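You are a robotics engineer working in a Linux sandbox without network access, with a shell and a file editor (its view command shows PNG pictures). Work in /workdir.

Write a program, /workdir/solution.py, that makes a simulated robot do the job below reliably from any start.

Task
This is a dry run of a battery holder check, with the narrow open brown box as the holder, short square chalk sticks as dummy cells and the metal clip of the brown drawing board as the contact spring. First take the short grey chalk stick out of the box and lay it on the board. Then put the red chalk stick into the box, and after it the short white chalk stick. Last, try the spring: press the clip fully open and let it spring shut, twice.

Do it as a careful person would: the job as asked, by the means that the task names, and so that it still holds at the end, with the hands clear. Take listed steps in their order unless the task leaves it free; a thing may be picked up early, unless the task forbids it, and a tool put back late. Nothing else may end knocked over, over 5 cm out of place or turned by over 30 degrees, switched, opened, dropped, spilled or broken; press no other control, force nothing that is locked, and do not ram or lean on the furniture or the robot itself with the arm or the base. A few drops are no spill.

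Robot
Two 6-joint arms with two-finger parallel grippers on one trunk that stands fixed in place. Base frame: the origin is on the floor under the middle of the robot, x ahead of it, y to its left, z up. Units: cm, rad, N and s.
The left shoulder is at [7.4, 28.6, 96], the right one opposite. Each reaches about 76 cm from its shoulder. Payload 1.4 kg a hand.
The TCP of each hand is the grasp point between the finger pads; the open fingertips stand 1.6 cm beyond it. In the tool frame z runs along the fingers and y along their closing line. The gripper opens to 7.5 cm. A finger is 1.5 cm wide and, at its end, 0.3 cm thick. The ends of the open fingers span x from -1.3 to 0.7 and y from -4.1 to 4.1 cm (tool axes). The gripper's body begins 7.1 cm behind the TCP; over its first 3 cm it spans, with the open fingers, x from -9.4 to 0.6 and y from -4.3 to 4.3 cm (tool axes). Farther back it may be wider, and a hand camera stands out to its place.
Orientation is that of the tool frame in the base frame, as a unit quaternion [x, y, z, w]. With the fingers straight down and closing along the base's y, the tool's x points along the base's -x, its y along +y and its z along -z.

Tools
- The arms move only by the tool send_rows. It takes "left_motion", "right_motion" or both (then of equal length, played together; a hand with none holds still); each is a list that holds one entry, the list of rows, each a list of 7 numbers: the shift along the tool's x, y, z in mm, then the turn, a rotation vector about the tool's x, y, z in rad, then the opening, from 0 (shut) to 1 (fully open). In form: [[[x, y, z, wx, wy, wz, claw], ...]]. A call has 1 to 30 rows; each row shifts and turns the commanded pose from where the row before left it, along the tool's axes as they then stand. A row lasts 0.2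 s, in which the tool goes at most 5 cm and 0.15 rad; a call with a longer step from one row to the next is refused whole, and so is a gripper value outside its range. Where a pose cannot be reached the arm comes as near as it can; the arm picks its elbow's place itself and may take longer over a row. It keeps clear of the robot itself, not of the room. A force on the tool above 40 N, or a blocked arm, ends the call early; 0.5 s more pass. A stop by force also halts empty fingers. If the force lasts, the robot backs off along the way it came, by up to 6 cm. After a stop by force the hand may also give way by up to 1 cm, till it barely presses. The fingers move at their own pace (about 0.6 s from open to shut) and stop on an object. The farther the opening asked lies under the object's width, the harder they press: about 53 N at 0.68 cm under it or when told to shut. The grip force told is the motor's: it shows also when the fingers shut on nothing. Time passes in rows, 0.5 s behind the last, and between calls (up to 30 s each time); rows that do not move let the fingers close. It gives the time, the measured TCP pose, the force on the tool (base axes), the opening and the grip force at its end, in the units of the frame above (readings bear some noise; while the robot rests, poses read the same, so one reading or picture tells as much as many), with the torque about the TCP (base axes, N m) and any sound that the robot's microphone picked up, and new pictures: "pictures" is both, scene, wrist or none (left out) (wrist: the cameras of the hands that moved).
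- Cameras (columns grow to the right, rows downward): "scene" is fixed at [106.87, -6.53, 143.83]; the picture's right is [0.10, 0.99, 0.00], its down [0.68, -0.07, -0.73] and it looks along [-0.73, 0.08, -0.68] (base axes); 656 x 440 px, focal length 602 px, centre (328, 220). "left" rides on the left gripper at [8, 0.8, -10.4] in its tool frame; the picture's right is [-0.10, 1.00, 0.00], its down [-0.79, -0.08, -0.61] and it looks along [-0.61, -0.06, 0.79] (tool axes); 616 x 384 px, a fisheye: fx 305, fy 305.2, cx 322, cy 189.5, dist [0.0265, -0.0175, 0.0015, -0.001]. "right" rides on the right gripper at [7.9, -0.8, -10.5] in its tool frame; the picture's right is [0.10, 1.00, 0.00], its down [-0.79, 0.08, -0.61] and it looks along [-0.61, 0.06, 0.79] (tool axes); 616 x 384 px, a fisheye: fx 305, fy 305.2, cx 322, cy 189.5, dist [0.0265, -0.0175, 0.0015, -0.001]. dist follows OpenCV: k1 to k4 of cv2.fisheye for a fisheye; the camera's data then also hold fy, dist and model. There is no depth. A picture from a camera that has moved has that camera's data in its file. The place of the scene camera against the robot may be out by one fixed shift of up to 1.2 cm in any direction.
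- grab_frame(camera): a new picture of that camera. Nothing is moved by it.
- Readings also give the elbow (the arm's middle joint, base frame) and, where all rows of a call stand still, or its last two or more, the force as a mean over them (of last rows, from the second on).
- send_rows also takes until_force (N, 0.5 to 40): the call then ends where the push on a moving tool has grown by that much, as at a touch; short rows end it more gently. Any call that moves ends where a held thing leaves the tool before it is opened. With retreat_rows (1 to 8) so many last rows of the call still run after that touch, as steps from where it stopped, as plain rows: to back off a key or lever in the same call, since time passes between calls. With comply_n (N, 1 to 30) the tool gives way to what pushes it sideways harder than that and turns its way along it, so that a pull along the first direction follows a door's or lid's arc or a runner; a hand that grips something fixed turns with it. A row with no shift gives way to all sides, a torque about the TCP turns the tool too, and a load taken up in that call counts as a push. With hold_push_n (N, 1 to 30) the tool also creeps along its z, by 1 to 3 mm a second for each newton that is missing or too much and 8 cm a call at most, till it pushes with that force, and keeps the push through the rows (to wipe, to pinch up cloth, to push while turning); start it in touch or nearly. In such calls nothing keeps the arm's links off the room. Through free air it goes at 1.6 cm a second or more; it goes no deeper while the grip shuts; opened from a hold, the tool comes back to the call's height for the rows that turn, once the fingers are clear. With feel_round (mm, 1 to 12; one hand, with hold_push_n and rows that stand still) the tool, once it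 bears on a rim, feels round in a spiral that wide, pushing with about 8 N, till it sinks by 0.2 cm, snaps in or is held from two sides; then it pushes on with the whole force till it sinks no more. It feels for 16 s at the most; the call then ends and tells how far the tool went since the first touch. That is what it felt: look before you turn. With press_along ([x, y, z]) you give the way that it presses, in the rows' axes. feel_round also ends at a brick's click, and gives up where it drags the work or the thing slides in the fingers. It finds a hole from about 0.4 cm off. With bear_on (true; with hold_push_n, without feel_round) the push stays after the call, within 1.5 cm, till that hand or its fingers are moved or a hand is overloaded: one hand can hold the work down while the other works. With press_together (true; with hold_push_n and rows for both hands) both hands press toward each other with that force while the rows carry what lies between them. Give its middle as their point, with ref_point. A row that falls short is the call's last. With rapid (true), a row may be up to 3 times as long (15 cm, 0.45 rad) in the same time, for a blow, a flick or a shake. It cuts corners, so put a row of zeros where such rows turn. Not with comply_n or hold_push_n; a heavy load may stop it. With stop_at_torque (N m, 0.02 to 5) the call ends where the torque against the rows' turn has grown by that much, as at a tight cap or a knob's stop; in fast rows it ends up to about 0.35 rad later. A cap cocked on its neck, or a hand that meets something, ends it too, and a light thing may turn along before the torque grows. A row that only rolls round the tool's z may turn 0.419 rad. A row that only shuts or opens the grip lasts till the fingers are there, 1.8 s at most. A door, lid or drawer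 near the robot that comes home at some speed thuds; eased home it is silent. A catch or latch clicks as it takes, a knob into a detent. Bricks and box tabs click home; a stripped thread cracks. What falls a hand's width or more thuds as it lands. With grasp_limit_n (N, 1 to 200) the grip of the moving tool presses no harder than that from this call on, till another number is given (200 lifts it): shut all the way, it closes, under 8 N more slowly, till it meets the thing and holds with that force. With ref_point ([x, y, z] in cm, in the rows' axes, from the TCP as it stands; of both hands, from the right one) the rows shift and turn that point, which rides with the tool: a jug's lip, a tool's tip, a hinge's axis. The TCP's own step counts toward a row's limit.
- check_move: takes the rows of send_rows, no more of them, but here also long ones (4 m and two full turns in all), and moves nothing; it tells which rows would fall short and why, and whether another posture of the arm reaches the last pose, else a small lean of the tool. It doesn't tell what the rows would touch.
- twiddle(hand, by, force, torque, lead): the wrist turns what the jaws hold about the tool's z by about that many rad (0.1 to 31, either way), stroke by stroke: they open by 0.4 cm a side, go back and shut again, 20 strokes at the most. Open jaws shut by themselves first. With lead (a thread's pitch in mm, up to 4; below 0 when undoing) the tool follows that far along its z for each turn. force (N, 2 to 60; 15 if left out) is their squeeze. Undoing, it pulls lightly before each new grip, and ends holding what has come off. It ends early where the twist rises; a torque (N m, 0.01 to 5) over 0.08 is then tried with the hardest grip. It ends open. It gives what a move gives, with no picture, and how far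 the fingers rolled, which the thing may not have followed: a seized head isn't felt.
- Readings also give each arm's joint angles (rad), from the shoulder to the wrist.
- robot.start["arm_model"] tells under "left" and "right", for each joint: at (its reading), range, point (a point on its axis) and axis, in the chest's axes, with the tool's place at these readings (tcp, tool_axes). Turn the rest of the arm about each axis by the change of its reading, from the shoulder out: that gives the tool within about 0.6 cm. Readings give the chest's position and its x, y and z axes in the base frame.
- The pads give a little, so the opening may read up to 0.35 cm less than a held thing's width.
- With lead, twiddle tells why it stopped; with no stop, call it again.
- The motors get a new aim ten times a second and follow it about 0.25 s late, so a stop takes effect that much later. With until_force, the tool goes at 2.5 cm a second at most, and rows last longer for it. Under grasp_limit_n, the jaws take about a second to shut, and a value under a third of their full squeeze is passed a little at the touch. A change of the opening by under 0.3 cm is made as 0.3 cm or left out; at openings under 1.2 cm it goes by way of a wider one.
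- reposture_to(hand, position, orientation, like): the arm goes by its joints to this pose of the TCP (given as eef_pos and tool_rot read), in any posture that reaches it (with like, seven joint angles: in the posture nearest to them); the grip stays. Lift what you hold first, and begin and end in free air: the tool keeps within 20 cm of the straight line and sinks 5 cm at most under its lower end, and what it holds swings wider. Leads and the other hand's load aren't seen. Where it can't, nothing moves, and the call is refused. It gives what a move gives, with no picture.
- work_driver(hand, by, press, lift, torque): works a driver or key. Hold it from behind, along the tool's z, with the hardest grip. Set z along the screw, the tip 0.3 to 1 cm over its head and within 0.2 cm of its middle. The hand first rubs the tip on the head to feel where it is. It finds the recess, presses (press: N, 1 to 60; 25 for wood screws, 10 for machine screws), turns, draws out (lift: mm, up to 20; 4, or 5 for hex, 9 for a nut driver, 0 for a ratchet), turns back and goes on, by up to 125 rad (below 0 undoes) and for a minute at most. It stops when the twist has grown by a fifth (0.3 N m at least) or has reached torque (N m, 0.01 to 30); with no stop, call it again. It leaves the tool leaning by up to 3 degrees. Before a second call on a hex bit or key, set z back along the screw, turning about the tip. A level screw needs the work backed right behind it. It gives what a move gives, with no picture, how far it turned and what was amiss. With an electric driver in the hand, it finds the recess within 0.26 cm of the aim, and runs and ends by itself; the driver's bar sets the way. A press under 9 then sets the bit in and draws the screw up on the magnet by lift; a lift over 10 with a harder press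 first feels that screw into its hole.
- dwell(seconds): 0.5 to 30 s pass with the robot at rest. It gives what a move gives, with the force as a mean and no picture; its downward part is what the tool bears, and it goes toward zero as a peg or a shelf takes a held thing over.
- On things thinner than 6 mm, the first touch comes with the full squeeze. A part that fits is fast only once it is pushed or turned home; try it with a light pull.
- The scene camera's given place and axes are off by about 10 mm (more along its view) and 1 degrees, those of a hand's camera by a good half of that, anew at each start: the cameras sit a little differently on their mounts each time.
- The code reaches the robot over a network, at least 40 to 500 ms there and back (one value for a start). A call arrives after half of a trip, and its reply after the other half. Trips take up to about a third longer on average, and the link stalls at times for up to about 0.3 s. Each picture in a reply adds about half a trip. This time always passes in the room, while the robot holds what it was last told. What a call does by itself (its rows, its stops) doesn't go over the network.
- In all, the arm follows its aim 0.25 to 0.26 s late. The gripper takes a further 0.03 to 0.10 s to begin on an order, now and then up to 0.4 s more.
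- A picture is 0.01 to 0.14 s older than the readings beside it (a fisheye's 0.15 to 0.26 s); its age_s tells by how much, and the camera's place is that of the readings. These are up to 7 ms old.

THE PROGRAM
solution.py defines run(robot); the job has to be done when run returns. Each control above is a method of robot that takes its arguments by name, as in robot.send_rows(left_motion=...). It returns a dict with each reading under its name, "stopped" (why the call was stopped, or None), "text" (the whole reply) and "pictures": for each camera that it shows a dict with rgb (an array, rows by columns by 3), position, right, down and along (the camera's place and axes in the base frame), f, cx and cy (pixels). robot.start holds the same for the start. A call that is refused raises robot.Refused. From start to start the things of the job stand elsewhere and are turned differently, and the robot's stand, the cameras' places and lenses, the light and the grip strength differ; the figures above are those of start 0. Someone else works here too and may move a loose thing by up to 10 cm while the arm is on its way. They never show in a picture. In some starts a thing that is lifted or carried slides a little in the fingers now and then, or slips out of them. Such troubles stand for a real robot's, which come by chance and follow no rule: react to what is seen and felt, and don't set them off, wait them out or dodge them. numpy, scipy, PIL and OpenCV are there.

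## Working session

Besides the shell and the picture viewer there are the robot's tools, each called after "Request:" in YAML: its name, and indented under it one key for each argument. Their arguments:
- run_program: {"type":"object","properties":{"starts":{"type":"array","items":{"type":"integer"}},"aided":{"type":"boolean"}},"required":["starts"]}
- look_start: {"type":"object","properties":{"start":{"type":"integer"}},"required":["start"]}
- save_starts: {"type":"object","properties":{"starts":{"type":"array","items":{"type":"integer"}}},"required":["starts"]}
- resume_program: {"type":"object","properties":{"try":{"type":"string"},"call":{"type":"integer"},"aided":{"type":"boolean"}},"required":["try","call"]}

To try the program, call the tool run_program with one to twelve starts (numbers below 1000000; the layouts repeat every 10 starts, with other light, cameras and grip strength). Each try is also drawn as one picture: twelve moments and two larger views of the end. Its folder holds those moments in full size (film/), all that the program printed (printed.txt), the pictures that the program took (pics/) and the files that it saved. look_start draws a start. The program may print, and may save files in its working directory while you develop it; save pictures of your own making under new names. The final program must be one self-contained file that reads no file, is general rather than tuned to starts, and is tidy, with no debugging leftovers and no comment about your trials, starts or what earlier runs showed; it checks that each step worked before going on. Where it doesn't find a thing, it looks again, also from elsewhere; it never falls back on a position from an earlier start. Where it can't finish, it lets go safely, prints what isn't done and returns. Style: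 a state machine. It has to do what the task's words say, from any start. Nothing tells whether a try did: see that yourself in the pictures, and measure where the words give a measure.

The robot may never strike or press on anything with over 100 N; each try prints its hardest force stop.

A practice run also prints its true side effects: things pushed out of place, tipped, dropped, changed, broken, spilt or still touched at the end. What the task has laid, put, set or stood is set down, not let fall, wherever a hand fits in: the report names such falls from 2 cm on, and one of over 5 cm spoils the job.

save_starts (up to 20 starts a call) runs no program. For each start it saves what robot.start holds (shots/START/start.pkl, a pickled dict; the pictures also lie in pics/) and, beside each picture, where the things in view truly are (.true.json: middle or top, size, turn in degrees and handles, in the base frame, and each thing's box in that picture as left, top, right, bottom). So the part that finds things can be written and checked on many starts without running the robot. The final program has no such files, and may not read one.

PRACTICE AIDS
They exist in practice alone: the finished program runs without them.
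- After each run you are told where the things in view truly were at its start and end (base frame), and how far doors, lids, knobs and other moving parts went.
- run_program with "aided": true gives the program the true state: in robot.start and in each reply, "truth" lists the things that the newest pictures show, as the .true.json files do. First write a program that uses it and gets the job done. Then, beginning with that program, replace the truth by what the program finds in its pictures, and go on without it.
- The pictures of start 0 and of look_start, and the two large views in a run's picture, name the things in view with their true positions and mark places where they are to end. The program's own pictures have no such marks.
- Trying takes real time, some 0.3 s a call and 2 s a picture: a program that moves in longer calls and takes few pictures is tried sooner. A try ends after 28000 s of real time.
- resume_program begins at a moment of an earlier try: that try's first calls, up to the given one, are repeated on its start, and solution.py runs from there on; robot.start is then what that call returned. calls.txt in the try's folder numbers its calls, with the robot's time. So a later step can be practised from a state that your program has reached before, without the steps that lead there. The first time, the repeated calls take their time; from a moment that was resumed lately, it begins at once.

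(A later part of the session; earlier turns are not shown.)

```bash
cd /workdir && for n in 020 021 022 023 026 027 028 029; do echo "== $n"; cut -c1-520 runs/${n}_start0/printed.txt | head -8; sed -n '/^def run/,$p' runs/${n}_start0/solution.py | grep -i "grip(\|limit\|for " | cut -c1-150 | head -7; done | head -110
```

```text
== 020
0.68 [0.76 0.76 0.72 0.72 0.68 0.68 0.68 0.65 0.65 0.65] [2.7 2.  1.9 1.8 1.3 1.3 0.7 0.6 0.5 0.5 0.2 0.1 0.1 0.1]
0.64 [0.72 0.72 0.68 0.68 0.68 0.65 0.65 0.65 0.65 0.65] [4.4 4.1 4.1 3.6 2.7 2.4 2.4 2.1 2.  0.7 0.5 0.4 0.1 0.1]
BROKE 0.6 25 None [(0.65, 3.5), (0.68, 0.1), (0.65, 5.5), (0.65, 0.1), (0.61, 6.7), (0.65, 0.3), (0.68, 0.0), (0.65, 2.4), (0.68, 0.0), (0.65, 4.4), (0.68, 0.9), (0.65, 4.9), (0.65, 0.0), (0.65, 5.8), (0.65, 0.1), (0.61, 6.6), (0.65, 0.3), (0.68, 0.0), (0.65, 1.9), (0.68, 0.0), (0.65, 3.9), (0.68, 0.0), (0.65, 4.6), (0.65, 0.1), (0.61, 6.8), (0.61, 0.1)]
    for ask in (0.68,0.64,0.6,0.56,0.52,0.48,0.44):
      for i in range(30):
        t=robot.send_rows(right_motion=[[[0,0,0,0,0,0,o]]+([[0,4*sgn,0,0,0,0.06*sgn,o]] if i%3==0 else [])],grasp_limit_n=200)
== 021
[44.98, -14.48, 77.77] [[43.8, -15.2]]
2.77 2.77 [45.0, -14.48] [[44.1, -14.9]]
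2.77 2.77 [45.0, -14.47] [[44.1, -14.9]]
2.77 2.77 [45.0, -14.46] [[44.1, -14.9]]
2.77 2.77 [45.0, -14.46] [[44.1, -14.9]]
2.77 2.77 [45.0, -14.45] [[44.1, -14.9]]
2.77 2.77 [45.01, -14.44] [[44.1, -14.9]]
2.77 2.77 [45.01, -14.43] [[44.1, -14.9]]
    t=robot.send_rows(right_motion=[[[0,0,0,0,0,0,o]]+[[0,16,0,0,0,0,o]]+[[0,0,0,0,0,0,o]]],grasp_limit_n=200,pictures='wrist')
    for k in range(12):
      for i in range(10):
== 022
[45.8, -13.69, 77.85] (269.3, 14.8)
5.6 0.6 7 6.34 5.72 [45.77, -13.56, 77.81] (267.5, 14.5)
5.2 0.6 7 5.72 5.33 [45.76, -13.56, 77.77] (272.9, 14.8)
4.8 0.32 200 5.0 4.72 [45.74, -13.57, 77.78] (278.9, 14.4)
4.4 0.32 200 4.72 4.43 [45.75, -13.56, 77.78] (280.5, 14.3)
4.0 0.6 200 4.43 4.03 [45.79, -13.61, 77.8] (286.8, 14.4)
3.6 0.6 200 4.03 3.64 [45.78, -13.58, 77.8] (290.6, 14.0)
3.2 2 200 5.22 3.2 [45.78, -13.58, 77.8] (295.0, 13.6)
    t=robot.send_rows(right_motion=[[[0,0,0,0,0,0,o]]+[[0,28,0,0,0,0,o]]+[[0,0,0,0,0,0,o]]*8],grasp_limit_n=200,pictures='wrist')
    for tgt,step,lim in ((5.6,0.6,7),(5.2,0.6,7),(4.8,0.32,200),(4.4,0.32,200),(4.0,0.6,200),(3.6,0.6,200),(3.2,2,200),(2.8,2,200),(2.4,1,7),(2.0,1,7)
        t=robot.send_rows(right_motion=[[[0,0,0,0,0,0,(tgt+step)/7.5]]],grasp_limit_n=lim)
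== 023
red (0.6, 0, 0, (0, 7)) BROKE at 0 w [0. 0. 0.] F [0. 0. 0.] z 76.34 76.39 [-0.6, 0.4, -0.4]
white (0, 0, -2.0, (0, 7)) BROKE at 12 w [0.61 0.61 0.61] F [5.7 7.6 8.6] z 75.99 76.10 [1.5, -0.6, 1.0]
grey (0.5, 0, 0, (0, 7)) BROKE at 8 w [0.   0.58 0.58] F [0.1 8.5 9.8] z 77.04 77.50 [6.7, 6.7, -0.9]
== 026
red 0 free (1.0, 0.62) ok 120 touches 42 F [0.  0.1 0.1 1.2 3.3 6. ] z 75.97 76.01 [(0.68, 0.0, 1.01, 1.5), (0.65, 3.5, 1.01, 1.6), (0.65, 1.8, 1.04, 1.4)]
red 0 free (1.0, 0.55) BROKE at 2 touches 1 F [0.8 2.4 3.8 5.4 6.8 7.6] z 75.88 76.04 [(0.61, 7.6, 0.86, 1.2), (0.61, 0.1, 1.01, 1.9)]
white 0 pressed (1.0, 0.55, 3.5) BROKE at 1 touches 1 F [6. 6. 6. 6. 6. 6.] z 75.98 75.89 [(0.0, 6.0, 'closing', 11.8, 1.6)]
grey 0.4 free (0.9, 0.58) ok 100 touches 64 F [ 0.   0.1  4.3  5.7 44.  46. ] z 76.87 76.99 [(0.54, 46.0, 0.94, 1.6), (0.61, 5.4, 0.86, 1.4), (0.65, 0.1, 0.83, 1.6)]
grey 0.4 free (0.8, 0.48) BROKE at 1 touches 0 F [0.1 0.1 0.1 0.1 0.1 0.1] z 76.89 77.02 [(0.4, 0.1)]
== 027
red 0 carry (1.2, 0.62) ok 12 touches 12 F [1.9 2.9 4.1 4.9 5.1 5.7] z 75.97 76.00 [(0.65, 4.6, 1, 4.6, 4.4, 4.5), (0.65, 2.5), (0.65, 5.0, 1, 4.8, 5.5, 4.2)]
red 0 free (1.4, 0.61) ok 80 touches 36 F [0.  0.1 0.2 3.4 5.4 5.9] z 75.94 76.00 [(0.65, 3.7, 1.37, 1.2), (0.68, 0.1, 1.44, 1.1), (0.65, 5.1, 1.37, 1.2)]
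white 0 free (1.2, 0.62) ok 150 touches 52 F [0.  0.1 0.1 2.1 4.3 6. ] z 75.97 76.30 [(0.65, 3.9, 1.19, 1.1), (0.68, 0.0, 1.22, 1.0), (0.65, 4.5, 1.15, 1.2)]
white 0 carry (1.2, 0.62) ok 8 touches 8 F [2.4 3.1 4.1 4.5 4.9 5.1] z 75.98 76.19 [(0.65, 2.0, 4, 2.6, 2.2, 1.9), (0.65, 4.0, 1, 3.7, 3.8, 3.7), (0.65, 5.1, 1, 5.5, 5.0, 4.5)]
grey 0.4 free (1.2, 0.62) ok 150 touches 49 F [0.  0.1 0.2 1.9 3.8 5.5] z 77.00 77.02 [(0.65, 0.7, 1.22, 5.8), (0.68, 0.1, 1.26, 1.2), (0.65, 2.6, 1.19, 1.2)]
grey 0.4 carry (1.2, 0.62) ok 8 touches 8 F [2.4 2.7 2.8 2.9 3.7 4.8] z 76.90 76.98 [(0.65, 3.2, 4, 2.7, 2.7, 2.8), (0.65, 2.7, 4, 2.4, 2.5, 2.9), (0.65, 2.9, 4, 3.2, 2.8, 2.5)]
== 028
red 0 carry (1.2, 0.62) ok 12 touches 12 F [2.1 3.4 3.8 4.4 5.3 5.9] z 75.92 75.97 [(0.65, 1.6, 2, 1.8, 1.6, 1.7), (0.65, 4.5, 1, 4.1, 3.5, 4.1), (0.65, 3.4, 4, 3.2, 3.3, 3.1)]
== 029
setback in find_stick: a pose is out of the right arm's reach
setback in find_stick: a pose is out of the right arm's reach
setback in find_stick: a pose is out of the right arm's reach
The job is done.
        say('  look#%d t%.0f'%(len(VIEWS),job.arm.reply['time_s']),job.arm.tip-[0,0,S.table_z],'err',job.arm.tip-job.arm.stance.tip,'m',[len(m[2]) for
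        tr=[t for t in job.arm.reply.get('truth',[]) if t['name'] in NAMES and 'centre' in t]
        if tr: say('      true:',' | '.join('%s %s y%s t%s'%(t['name'][:4],t['centre'],t['yaw'],t.get('tilt')) for t in tr))
        VIEWS.append(dict(pic=job.arm.reply['pictures'][view.side],side=view.side,q=view.q,opening=view.opening,place=view.place,axes=view.axes,tcp=vi
    else: say('  ',tag,*[show(x) if isinstance(x,Thing) else np.round(x,2) for x in a])
for _n in "begin choose_step recover finish give_up find_stick align_with_stick grasp lift carry set_down find_clip press_clip release_clip".split(): 
```

```bash
cd /workdir && grep -n "" runs/044_start228/calls.txt | awk '$2>183 && $2<195' | cut -c1-60; cat > solution.py <<'E'
import numpy as np
def run(robot):
    def grip(o):
        r=robot.send_rows(right_motion=[[[0,0,0,0,0,0,o/7.5]]]); return r
    t=robot.start['time_s']; L=[]
    for i in range(120):
        a=grip(1.25); r=grip(0.633)
        L.append('%.2f>%.2f/%.1f'%(a['right_gripper_width'],r['right_gripper_width'],r['right_grasp_force']))
        if r['right_grasp_force']>20 or 'crash' in r['text']: print('EVENT',i,[l for l in r['text'].split('\n') if 'sound' in l or 'crash' in l]); break
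    print(len(L),' '.join(L[-60:]))
E
```

```text
105:105 183.2 s send_rows
106:106 184.1 s send_rows
107:107 187.1 s send_rows
108:108 188.4 s send_rows
109:109 189.3 s send_rows
110:110 190.7 s send_rows
111:111 192.1 s send_rows
112:112 193.2 s send_rows
113:113 194.3 s send_rows
```

Request:
resume_program:
  try: "044_start221"
  call: 18

```text
start 221: the program ran to its end; ended at 38 s after 4 calls; force stops 0; side effects: pastel grey broken; picture: runs/045_start221/film.png
truly, at the start (base frame, cm): grey pastel stick middle [58.0, -14.0, 76.5], turned 0.0 degrees; drawing board top [44.5, 14.1, 76.4], turned -178.0 degrees; sanguine pastel stick middle [40.9, -14.7, 76.3], turned 22.0 degrees; willow box top [58.0, -14.0, 76.1], turned -90.0 degrees; white pastel stick middle [51.6, -15.3, 76.3], turned 142.0 degrees; drawing board clip middle [45.1, -1.3, 77.4], turned to -0.0 degrees (shut 0.0, open 32.0); willow charcoal box middle [58.0, -14.0, 76.9], turned -90.0 degrees; drawing board middle [44.5, 12.9, 76.9], turned -178.0 degrees; soft charcoal pencil middle [71.7, -27.5, 76.3], turned -170.0 degrees; medium charcoal pencil middle [75.0, -28.6, 76.3], turned -168.0 degrees
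truly, at the end (base frame, cm): grey pastel stick middle [819.9, -710.2, -5999.7], turned -1.0 degrees; drawing board top [44.5, 14.1, 76.4], turned -178.0 degrees; sanguine pastel stick middle [40.9, -14.7, 76.3], turned 22.0 degrees; willow box top [58.0, -14.3, 76.1], turned -91.0 degrees; white pastel stick middle [51.6, -15.3, 76.3], turned 142.0 degrees; drawing board clip middle [45.1, -1.3, 77.4], turned to -0.0 degrees (shut 0.0, open 32.0); willow charcoal box middle [58.0, -14.3, 76.9], turned -91.0 degrees; soft charcoal pencil middle [71.7, -27.5, 76.3], turned -170.0 degrees; medium charcoal pencil middle [79.2, -13.6, 76.4], turned 107.0 degrees; paper blending stump middle [78.6, -22.9, 76.6], turned 17.0 degrees; medium charcoal pencil middle [75.0, -28.6, 76.3], turned -168.0 degrees; pot sketch middle [80.2, -10.1, 76.0], its own corners [[65.9, 1.1, 76.0], [64.9, -19.9, 76.0], [94.6, -21.2, 76.0], [95.5, -0.3, 76.0]], 100% lying open; soft charcoal pencil middle [80.6, -24.9, 76.3], turned -163.0 degrees; medium charcoal pencil middle [80.0, -26.7, 76.3], turned -168.0 degrees; medium charcoal pencil middle [81.8, -27.9, 76.3], turned 12.0 degrees; soft charcoal pencil middle [79.2, -30.4, 76.3], turned -170.0 degrees
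truly, parts that move: drawing board clip turns from 0 (shut) to 32 (open) degrees: -0 at the start, -0 to -0 on the way, -0 at the end
EVENT 1 ['heard: crash']
2 1.28>0.61/4.7 1.22>0.59/0.0
```

```bash
cd /workdir; ls; ls src dev; wc -l src/*.py; cat dev/build.sh
```

```text
dev
out.txt
pics
runs
shots
solution.py
src
start0
tmp
dev:
ba.py
base.py
brief.sh
build.sh
cam.py
debug.py
e1.py
e2.py
gt.py
h1.py
inject.py
kin.py
log.sh
p1.py
p2.py
replay.py
sheet.py
steps.py
t1.py
t10.py
t11.py
t12.py
t13.py
t14.py
t15.py
t2.py
t3.py
t4.py
t5.py
t6.py
t7.py
t8.py
t9.py
v1.py
v2.py
v3.py
v4.py
v5.py
v6.py
v7.py
v8.py
w1.py
w2.py
w3.py
w4.py
x3.py
x4.py
x5.py
x6.py
x7.py
xbase.py

src:
a_geometry.py
b_views.py
c_things.py
d_arm.py
e_bench.py
f_job.py
  151 src/a_geometry.py
  321 src/b_views.py
  183 src/c_things.py
  237 src/d_arm.py
  217 src/e_bench.py
  336 src/f_job.py
 1445 total
#!/bin/bash
cd /workdir; cat src/a_geometry.py <(echo; echo) src/b_views.py <(echo; echo) src/c_things.py src/d_arm.py "$@" > solution.py
```

```bash
cd /workdir; cat src/d_arm.py
```

```text
# -------------------------------------------------------------------------------------- arms

class Setback(Exception):
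    """A step did not work and has to be tried again."""


@dataclass(frozen=True, eq=False)
class Stance:
    """Where the point between the fingertips is to be, and how the hand is to stand there."""

    tip: np.ndarray
    heading: float
    pitch: float = 0.0
    roll: float = 0.0

    @property
    def tool(self):
        return attitude(self.heading, self.pitch, self.roll)

    def moved(self, shift):
        return replace(self, tip=self.tip + shift)

    def at_height(self, z):
        return self.moved((z - self.tip[2]) * UP)

    def fingers(self, opening):
        """Points all over the fingers' lower ends."""
        sections = finger_sections(opening)[:, :4]
        rings = np.concatenate(np.linspace(sections[:, :-1], sections[:, 1:], 6), axis=1)
        points = np.linspace(rings[:, :, :2], rings[:, :, 2:], 6).reshape(-1, 3)
        return self.tip + (points - TIP) @ self.tool.T

    def resting_on(self, z, opening):
        return self.moved((z - self.fingers(opening)[:, 2].min()) * UP)


class Arm:
    """One arm, steered by the true pose of its fingertips, with its joints' friction made up for."""

    FRICTION = np.radians([0.17, 0.8, 0.4, 0.25, 0.2, 0.3])  # how far each joint trails its aim
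    STIFFNESS = np.array([8000, 8000, 8000, 1000, 1000, 1000])  # N cm for each rad
    MAX_SWING, MAX_PITCH = 1.8, 0.8
    LEANS = list(itertools.product(np.arange(0, 0.75, 0.06), np.arange(0, 0.55, 0.06)))  # pitch, roll

    def __init__(self, robot, side, survey):
        self.robot, self.side, self.survey = robot, side, survey
        self.kinematics = survey.kinematics[side]
        self.outside = 1 if side == "left" else -1
        self.read(robot.start)
        self.aim, self.aim_known, self.claw = self.q, False, FULL_OPENING
        self.own_shift = np.zeros(3)  # what the last picture added to the arm's model
        self.stance = Stance(self.tip, 0.0)

    def read(self, reply):
        self.reply = reply
        self.q = np.array(reply[f"{self.side}_joint angles"])[self.kinematics.joints]
        self.opening, self.squeeze = reply[f"{self.side}_gripper_width"], reply[f"{self.side}_grasp_force"]

    @property
    def offsets(self):
        return self.survey.arm(self.side)[0]

    @property
    def shift(self):
        return self.survey.arm(self.side)[3] + self.own_shift

    @property
    def tip(self):
        return self.pose(self.q)[0]

    @property
    def here(self):
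        return replace(self.stance, tip=self.tip)

    def pose(self, q):
        tcp, tool = self.kinematics.forward(q + self.offsets)
        return tcp + tool @ TIP + self.shift, tool

    def solve(self, stance):
        seed, bearing = self.q.copy(), self.kinematics.bearing(stance.tip)
        seed[[0, 5]] = self.kinematics.axes[0, 2] * np.array([bearing, wrap(bearing - stance.heading)])
        return self.kinematics.inverse(stance.tip - self.shift - stance.tool @ TIP, stance.tool, seed, self.offsets)

    def swing(self, stance):
        """How far the hand is turned against the arm."""
        return wrap(self.kinematics.bearing(stance.tip) - stance.heading)

    def leanings(self, stance):
        """The stance with ever more lean away from the shoulder."""
        leans = np.add(self.LEANS, (stance.pitch, abs(stance.roll)))
        for pitch, roll in sorted(leans, key=lambda lean: np.hypot(lean[0], 1.6 * lean[1])):
            if pitch < self.MAX_PITCH:
                yield replace(stance, pitch=pitch, roll=np.copysign(roll, stance.roll or self.swing(stance)))

    def reaching(self, stance):
        """The stance with the least lean that brings it, and the way up from it, well into reach; or None."""
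        if abs(self.swing(stance)) > self.MAX_SWING:
            return None
        return next((leaned for leaned in self.leanings(stance)
                     if all(self.solve(leaned.moved(rise * UP)) is not None for rise in (LOW_HOVER, 0.0))), None)

    def joints_for(self, stance):
        for q in map(self.solve, self.leanings(stance)):
            if q is not None:
                return q
        raise Setback(f"a pose is out of the {self.side} arm's reach")

    def is_over(self, stance):
        return flat_distance(stance.tip, self.tip) < 0.8 and abs(stance.heading - self.stance.heading) < 0.15

    def path(self, first, last, speed):
        """Joint angles, row by row, that take the fingertips along a straight line."""
        (start, start_tool), (end, end_tool) = self.pose(first), self.pose(last)
        angle = max(np.linalg.norm(turn_vector(end_tool @ start_tool.T)), np.abs(last - first).max() / 1.2)
        count = int(np.ceil(max(np.linalg.norm(end - start) / (speed * ROW_TIME), angle / 0.11, 1)))
        for share in np.arange(1, count + 1) / count:
            q = first + share * (last - first)
            for _ in range(4):
                tcp, tool, axes, points = self.kinematics.chain(q + self.offsets)
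                tip = tcp + tool @ TIP
                error = start + share * (end - start) - tip - self.shift
                q = q + np.linalg.pinv(np.cross(axes, tip - points).T) @ error
                q = np.clip(q, self.kinematics.low, self.kinematics.high)
            yield q

    def eased(self, aims):
        """The aims, with more put between those that lie too far apart for one row."""
        for first, last in zip([self.aim] + aims, aims):
            (start, start_tool), (end, end_tool) = self.kinematics.forward(first), self.kinematics.forward(last)
            size = max(np.linalg.norm(end - start) / 4.0, np.linalg.norm(turn_vector(end_tool @ start_tool.T)) / 0.135)
            yield from np.linspace(first, last, int(size) + 2)[1:]

    def send(self, aims, **options):
        """Plays joint aims as rows. Raises Setback if the arm is stopped."""
        aims = list(self.eased(aims))
        while aims:
            rows, poses = [], [self.kinematics.forward(aim) for aim in [self.aim] + aims[:30]]
            for (start, start_tool), (end, end_tool) in zip(poses, poses[1:]):
                step = np.r_[10 * (end - start) @ start_tool, turn_vector(start_tool.T @ end_tool)]
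                rows.append([*step.tolist(), self.claw / FULL_OPENING])
            self.read(self.robot.send_rows(**{f"{self.side}_motion": [rows]}, **options))
            self.aim, aims = aims[:30][-1], aims[30:]
            if self.reply["stopped"] or "out of reach" in self.reply["text"]:
                self.aim_known = False
            if self.reply["stopped"]:
                self.aim, self.stance = self.q, self.here
                raise Setback(self.reply["stopped"])

    def go(self, *stances, speed=12.0, opening=None):
        """Moves through the stances on straight lines and comes to rest."""
        self.claw = self.claw if opening is None else opening
        q, lead, aims = self.q, np.clip(self.aim - self.q, -self.FRICTION, self.FRICTION), []
        for goal in [self.joints_for(stance) for stance in stances]:
            for step in self.path(q, goal, speed):
                lead = np.clip(lead + 5 * (step - q), -self.FRICTION, self.FRICTION)
                q = step
                aims.append(q + lead)
        self.stance = stances[-1]
        self.send(aims + aims[-1:])

    def travel(self, stance, level, **options):
        """Goes from free air to a stance, crossing no lower than the given height."""
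        if not self.aim_known:
            self.settle_aim()
        way = []
        if flat_distance(stance.tip, self.tip) > 2 or abs(stance.heading - self.stance.heading) > 0.3:
            way = [end.at_height(level) for end in (self.here, stance) if end.tip[2] < level - 0.3]
        self.go(*way, stance, **options)

    def bear(self, stance, force):
        """Aims at a stance, and beyond it by as much as makes the fingertips push straight down with the force."""
        q = self.joints_for(stance)
        tcp, tool, axes, points = self.kinematics.chain(q + self.offsets)
        torques = np.cross(axes, tcp + tool @ TIP - points) @ (-force * UP)
        self.send(list(np.linspace(self.aim, q + torques / self.STIFFNESS, 4)[1:]))

    def touch_down(self, stance):
        """Lowers the fingertips till they bear lightly on what is under them. Returns how far above the stance."""
        self.go(stance.moved(0.8 * UP), stance.moved(-0.2 * UP), speed=4.0)
        for _ in range(3):
            z = min(self.tip[2], stance.tip[2])
            self.bear(stance.at_height(z), TOUCH_FORCE)
            if self.tip[2] > z - 0.45:
                break
        return self.tip[2] - stance.tip[2]

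    def let_up(self):
        self.send([self.q])

    def set_opening(self, opening):
        self.claw = opening
        self.send([self.aim])

    def pinch(self):
        """Closes just to a stick's width, again and again till the fingers bear on it: chalk takes little more."""
        for opening in PINCH_OPENINGS:
            self.set_opening(LOOSE_OPENING)
            self.set_opening(opening)
            if self.squeeze > PINCH_FORCE or self.opening < STICK_SIDE - 0.04:
                return

    def rise(self, z, **options):
        """Goes straight up to a height, and makes up for it if the arm hangs short of it."""
        self.go(self.here.at_height(max(z, self.tip[2])), **options)
        if self.tip[2] < z - 0.4:
            self.send([self.aim + self.joints_for(self.stance) - self.q] * 2)

    def settle_aim(self):
        """Makes the commanded pose known again by an absolute move to where the hand is."""
        tcp, tool = self.kinematics.forward(self.q)
        self.aim, like = self.q, np.zeros(7)
        like[self.kinematics.joints] = self.q
        self.read(self.robot.reposture_to(hand=self.side, position=tcp.tolist(), like=like.tolist(),
                                          orientation=Rotation.from_matrix(tool).as_quat().tolist()))
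        self.aim_known = True

    def park(self):
        rest = Stance(self.kinematics.points[0] + [19, 10 * self.outside, 5], 0.0)
        if np.linalg.norm(self.tip - rest.tip) > 3:
            self.travel(rest, self.survey.table_z + 10, speed=15.0, opening=FULL_OPENING)

    def picture(self):
        """A picture from the resting hand, placed by the arm's model."""
        self.send([self.aim], pictures="wrist")
        view = View(self.reply["pictures"][self.side], self.side, self.q, self.opening)
        self.survey.pose(view)
        view.mask_hand()
        return view

    def surveyed_picture(self):
        """A picture whose place is refined by the table's grain, and the hand's with it."""
        view = self.picture()
        self.survey.add(view)
        self.own_shift = self.own_shift + view.tcp + view.tool @ TIP - self.tip
        return view
```

```bash
cd /workdir; cat src/f_job.py
```

```text
# --------------------------------------------------------------------------------------- job

REVIEW, PRESS = "look over the sticks", "press the clip fully open and let it spring shut"


class Job:
    """The state machine: each state is a method that returns the next one, or None at the end."""

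    TRIES = 10

    def __init__(self, robot):
        self.robot = robot
        kinematics = {side: Kinematics(robot.start, side) for side in ("left", "right")}
        self.survey = Survey(kinematics)
        self.arms = {side: Arm(robot, side, self.survey) for side in kinematics}
        self.bench = Bench(self.survey)
        self.arm = self.arms["right"]
        self.agenda = [GREY, RED, WHITE, REVIEW, PRESS, PRESS, REVIEW]
        self.kind = self.grip = self.target = None
        self.setbacks = 0

    def run(self):
        state = self.begin
        while state:
            try:
                state = state()
            except (Setback, self.robot.Refused) as reason:
                print(f"Setback in {state.__name__}: {reason}")
                self.setbacks += 1
                state = self.recover if self.setbacks <= self.TRIES else self.give_up

    # States of the job as a whole.

    def begin(self):
        for arm in self.arms.values():
            arm.park()
        self.survey.begin(View(self.robot.grab_frame(camera="scene")["pictures"]["scene"]))
        for kind in (BOARD, BOX):
            self.bench.discover(self.survey.scene, kind, WORK_MIDDLE, WORK_HALF_SIZE)
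        box = self.bench.things.get(BOX)
        self.calibrate(box.foot + [-8, -5, 0] if box else WORK_MIDDLE + [0, -18, 0])
        for kind in (BOARD, BOX, RED, WHITE):
            self.bench.things.pop(kind, None)
            for view in self.survey.views:
                if self.bench.discover(view, kind, WORK_MIDDLE, WORK_HALF_SIZE):
                    break
        return self.choose_step

    def choose_step(self):
        if not self.agenda:
            return self.finish
        if self.agenda[0] in STICKS:
            self.kind = self.agenda[0]
            return self.find_stick
        return self.review if self.agenda[0] == REVIEW else self.find_clip

    def tick_off(self):
        del self.agenda[0]
        self.setbacks = 0
        return self.choose_step

    def review(self):
        """Puts every stick that the scene camera does not plainly show in its place back on the agenda."""
        scene = self.overview()
        for kind in STICKS:
            near = self.bench.things.get(kind, self.bench.things.get(HOMES[kind]))
            if near:
                self.bench.discover(scene, kind, near.foot, 5)
        self.agenda[1:1] = [kind for kind in STICKS if not (kind in self.bench.confirmed and self.bench.in_place(kind))]
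        DEBUG("review", *self.bench.things.values(), len(self.agenda))
        return self.tick_off

    def recover(self):
        """Takes the job up again where it stands: with the stick if it is still held, else with a free hand."""
        if self.bench.held:
            self.lift_clear()
            with suppress(Setback):
                self.look_at_hold()
                if HOMES[self.kind] in self.bench.things and self.setbacks % 3:
                    return self.carry
        self.let_go()
        return self.choose_step if self.survey.knows("right") else self.begin

    def finish(self):
        for arm in self.arms.values():
            arm.park()
        print("The job is done.")

    def give_up(self):
        with suppress(Setback, self.robot.Refused):
            self.let_go()
            self.arm.park()
        for step in self.agenda:
            print("Not done:", f"take the {step.name} to the {HOMES[step].name}" if step in STICKS else step)

    # States that move a stick.

    def find_stick(self):
        self.take_arm(self.arms["right"])
        for kind in (BOARD, BOX):
            if kind not in self.bench.things:
                self.inspect(kind)
        return self.tick_off if self.lies_in_place() else self.align_with_stick

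    def align_with_stick(self):
        self.known(HOMES[self.kind])
        self.grip = plan_grip(self.arm, self.bench, self.known(self.kind))
        for _ in range(4):
            hover = self.grip.stance.moved(LOW_HOVER * UP)
            hover = hover.at_height(max(hover.tip[2], self.level_over(hover.tip, hover.tip)))
            self.arm.travel(hover, self.survey.table_z + HIGH_HOVER, speed=8.0, opening=self.grip.opening)
            self.look()
            self.grip = plan_grip(self.arm, self.bench, self.seen(self.kind))
            if self.arm.is_over(self.grip.stance):
                return self.grasp
        raise Setback(f"the hand does not come to rest over the {self.kind.name}")

    def grasp(self):
        self.arm.claw = self.grip.opening
        if self.arm.touch_down(self.grip.stance) > 0.9:
            raise Setback(f"the fingers do not get down beside the {self.kind.name}")
        self.arm.let_up()
        self.arm.pinch()
        if self.arm.squeeze < HOLD_FORCE:
            raise Setback(f"the fingers do not take hold of the {self.kind.name}")
        self.bench.held = self.kind
        return self.lift

    def lift(self):
        self.lift_clear()
        self.look_at_hold()
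        return self.carry

    def carry(self):
        home, view = HOMES[self.kind], None
        plan = plan_onto_board if home is BOARD else plan_into_box
        for _ in range(5):
            self.known(home)
            self.target = plan(self.arm, self.bench, self.grip)
            if view and self.arm.is_over(self.target):
                if self.bench.shows_home(view, self.kind, self.target.tip):
                    return self.set_down
                del self.bench.things[home]
                raise Setback(f"the {home.name} is not seen under the hand")
            self.carry_over(self.target)
            view = self.look_at_hold()
        raise Setback(f"the hand does not come to rest over the {home.name}")

    def set_down(self):
        if self.arm.touch_down(self.target) > 1.0:
            raise Setback(f"the {self.kind.name} does not get down to the {HOMES[self.kind].name}")
        self.release()
        return self.check_laid

    def check_laid(self):
        if not self.lies_in_place():
            raise Setback(f"the {self.kind.name} does not lie where it should")
        return self.tick_off

    # States that try the clip.

    def find_clip(self):
        self.take_arm(self.arms["left"])
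        if BOARD not in self.bench.things:
            self.inspect(BOARD)
        self.calibrate(self.known(BOARD).world([BOARD.length / 2, 0, 0]))
        for attempt in range(5):
            self.target = plan_press(self.arm, self.seen(BOARD) if attempt else self.known(BOARD))
            if attempt and self.arm.is_over(self.target):
                return self.press_clip
            self.arm.travel(self.target.moved(2.5 * UP), self.survey.table_z + HIGH_HOVER, speed=8.0, opening=0.0)
            self.look()
        raise Setback("the hand does not come to rest over the clip")

    def press_clip(self):
        """Presses ever harder till the jaw has risen and rises no more. A press cut short counts if it was full."""
        board = self.known(BOARD)
        self.arm.touch_down(self.target)
        top, shut, rises = self.target.at_height(self.arm.tip[2]), jaw_height(self.arm.picture(), board), [0.0, 0.0]
        with suppress(Setback):
            for force in PRESS_FORCES:
                sunk = top.tip[2] - self.arm.tip[2]
                if sunk > CLIP_STROKE[1] + 0.9:
                    break
                outward = CLIP_STROKE[0] * ramp(sunk, -0.3, CLIP_STROKE[1])
                self.arm.bear(top.moved(outward * unit(board.yaw) - sunk * UP), force)
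                rises.append(max(rises[-1], jaw_height(self.arm.picture(), board) - shut))
                DEBUG("press", force, board.local(self.arm.tip), rises[-1], self.arm.reply["left_force"])
                if rises[-1] > 0.7 * JAW_RISE and rises[-1] - rises[-3] < 0.1:
                    return self.release_clip
        if rises[-1] < 0.87 * JAW_RISE:
            raise Setback("the clip does not open fully")
        return self.release_clip

    def release_clip(self):
        self.arm.go(self.target.moved(2.5 * UP), speed=20.0)
        height = jaw_height(self.look(), self.known(BOARD))
        DEBUG("released", height)
        if not abs(height - JAW_SHUT) < 0.6:
            raise Setback("the clip is not seen shut")
        return self.tick_off

    # Looking.

    def look(self):
        view = self.arm.surveyed_picture()
        self.bench.update(view)
        DEBUG("look", view, self)
        return view

    def known(self, kind):
        if kind not in self.bench.things:
            raise Setback(f"the {kind.name} is not where it was")
        return self.bench.things[kind]

    def seen(self, kind):
        if kind not in self.bench.confirmed:
            self.bench.things.pop(kind, None)
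        return self.known(kind)

    def overview(self):
        """A scene picture with the arms out of the way, in which the board and the box are found anew."""
        self.arm.park()
        scene = self.survey.scene_view(self.robot.grab_frame(camera="scene")["pictures"]["scene"])
        self.bench.confirmed.clear()
        for kind in (BOARD, BOX):
            self.bench.discover(scene, kind, WORK_MIDDLE, WORK_HALF_SIZE)
        return scene

    def look_down_on(self, point, height, turned=0.0):
        kinematics = self.arm.kinematics
        heading = kinematics.bearing(point) + turned
        tip = np.r_[point[:2], self.survey.table_z + height] - 0.4 * height * unit(heading)
        radius = kinematics.radius(tip)
        tip += (np.clip(radius, *LOOKING_RADII) - radius) * unit(kinematics.bearing(tip))
        self.arm.travel(Stance(tip, heading), self.survey.table_z + HIGH_HOVER, opening=FULL_OPENING)
        return self.look()

    def calibrate(self, point):
        """Takes pictures around a point till the arm and its camera are well known."""
        for shift, height, turned in CALIBRATION_VIEWS:
            if self.survey.knows(self.arm.side):
                return
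            self.look_down_on(point + np.multiply(shift, [1, self.arm.outside, 1]), height, turned * self.arm.outside)
        if not self.survey.knows(self.arm.side):
            raise Setback(f"the {self.arm.side} hand's pictures do not match the scene")

    def inspect(self, kind):
        """Sees a thing from close by, searching the table for it if it is not where it was."""
        for point, turned in self.places_to_look(kind):
            view = self.look_down_on(point, max(HIGH_HOVER, kind.length / 2), turned)
            if self.bench.discover(view, kind, point, 14):
                return
            self.bench.things.pop(kind, None)
        raise Setback(f"the {kind.name} is not to be seen")

    def places_to_look(self, kind):
        """Its last known place, then what the scene camera suggests, then all these and the table from the sides."""
        last = self.bench.things.get(kind, self.bench.things.get(BOX) if kind is GREY else None)
        places = [last.foot] if last else []
        yield from ((place, 0.0) for place in places)
        hints = [thing.foot for thing in self.bench.sightings(self.overview(), kind, WORK_MIDDLE, WORK_HALF_SIZE)]
        yield from ((place, 0.0) for place in hints)
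        yield from itertools.product(places + hints[:1], (1.0, -1.0))
        yield from itertools.product([WORK_MIDDLE + [0, y, 0] for y in (-28, -14, 0, 14)], (0.7, -0.7))

    def lies_in_place(self):
        """Looks at the stick: at an end wall from two sides, since one that leans on the wall seems to turn."""
        self.inspect(self.kind)
        if not self.bench.in_place(self.kind) or not self.bench.at_end_wall(self.kind):
            return self.bench.in_place(self.kind)
        stick, yaws = self.bench.things[self.kind], []
        for turned in (0.0, 1.0):
            if self.bench.discover(self.look_down_on(stick.foot, HIGH_HOVER, turned), self.kind, stick.foot, 3):
                yaws.append(self.bench.things[self.kind].yaw)
        return len(yaws) == 2 and abs(wrap(yaws[1] - yaws[0], np.pi)) < 0.12

    def look_at_hold(self):
        """Checks by feel or by sight that the stick is still held, and sees how far it has slid along the fingers."""
        view, as_taken = self.arm.surveyed_picture(), Stance(np.zeros(3), 0.0, self.grip.stance.pitch)
        from_hand, expected = view.with_hand_at(as_taken.tool), self.grip.stick_at(as_taken)
        stick = fit(from_hand, expected, 1.2)
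        visible = stick.score > SURE and stick.seen > 0.15
        DEBUG("hold", stick, expected.local(stick.foot), self.grip.ahead, self.arm.squeeze)
        self.bench.things[self.kind] = self.grip.stick_at(self.arm.here)
        if self.arm.squeeze < HOLD_FORCE and not (visible and flat_distance(stick.foot, expected.foot) < 0.7):
            self.bench.held = None
            raise Setback(f"the {self.kind.name} has slipped out of the fingers")
        if visible:
            self.grip = replace(self.grip, ahead=stick.foot[0])
        from_hand.mask(replace(stick if visible else expected, scale=1.3).corners())
        self.bench.update(view)
        DEBUG("look", view, self)
        return view

    # Handling.

    def take_arm(self, arm):
        if arm is not self.arm:
            self.arm.park()
            self.arm = arm

    def level_over(self, start, end):
        """The lowest height at which a held stick clears the box and the clip between two points."""
        way = np.linspace(start, end, 40)
        near_clip = any(part.inset(way).max() > -3.5 for part in self.bench.clip_parts()[1:])
        return self.survey.table_z + (OVER_CLIP if near_clip else LOW_HOVER)

    def lift_clear(self):
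        self.arm.rise(self.level_over(self.arm.tip, self.arm.tip), speed=4.0)

    def carry_over(self, stance):
        hover = stance.at_height(self.level_over(stance.tip, stance.tip))
        self.arm.travel(hover, self.level_over(self.arm.tip, stance.tip), speed=8.0)

    def release(self):
        self.bench.things[self.kind], self.bench.held = self.grip.stick_at(self.arm.here), None
        self.arm.let_up()
        self.arm.set_opening(LOOSE_OPENING)
        self.arm.rise(self.survey.table_z + LOW_HOVER, speed=4.0)

    def let_go(self):
        """Sets down what the hand holds, and lifts the hand into free air."""
        if self.bench.held:
            stance = plan_put_down(self.arm, self.bench, self.grip)
            self.lift_clear()
            self.carry_over(stance)
            self.arm.touch_down(stance)
            self.release()
        elif self.arm.opening > 0.1:
            self.arm.set_opening(max(self.arm.opening, LOOSE_OPENING))
        self.arm.rise(self.survey.table_z + HIGH_HOVER, speed=6.0)


def run(robot):
    Job(robot).run()
```

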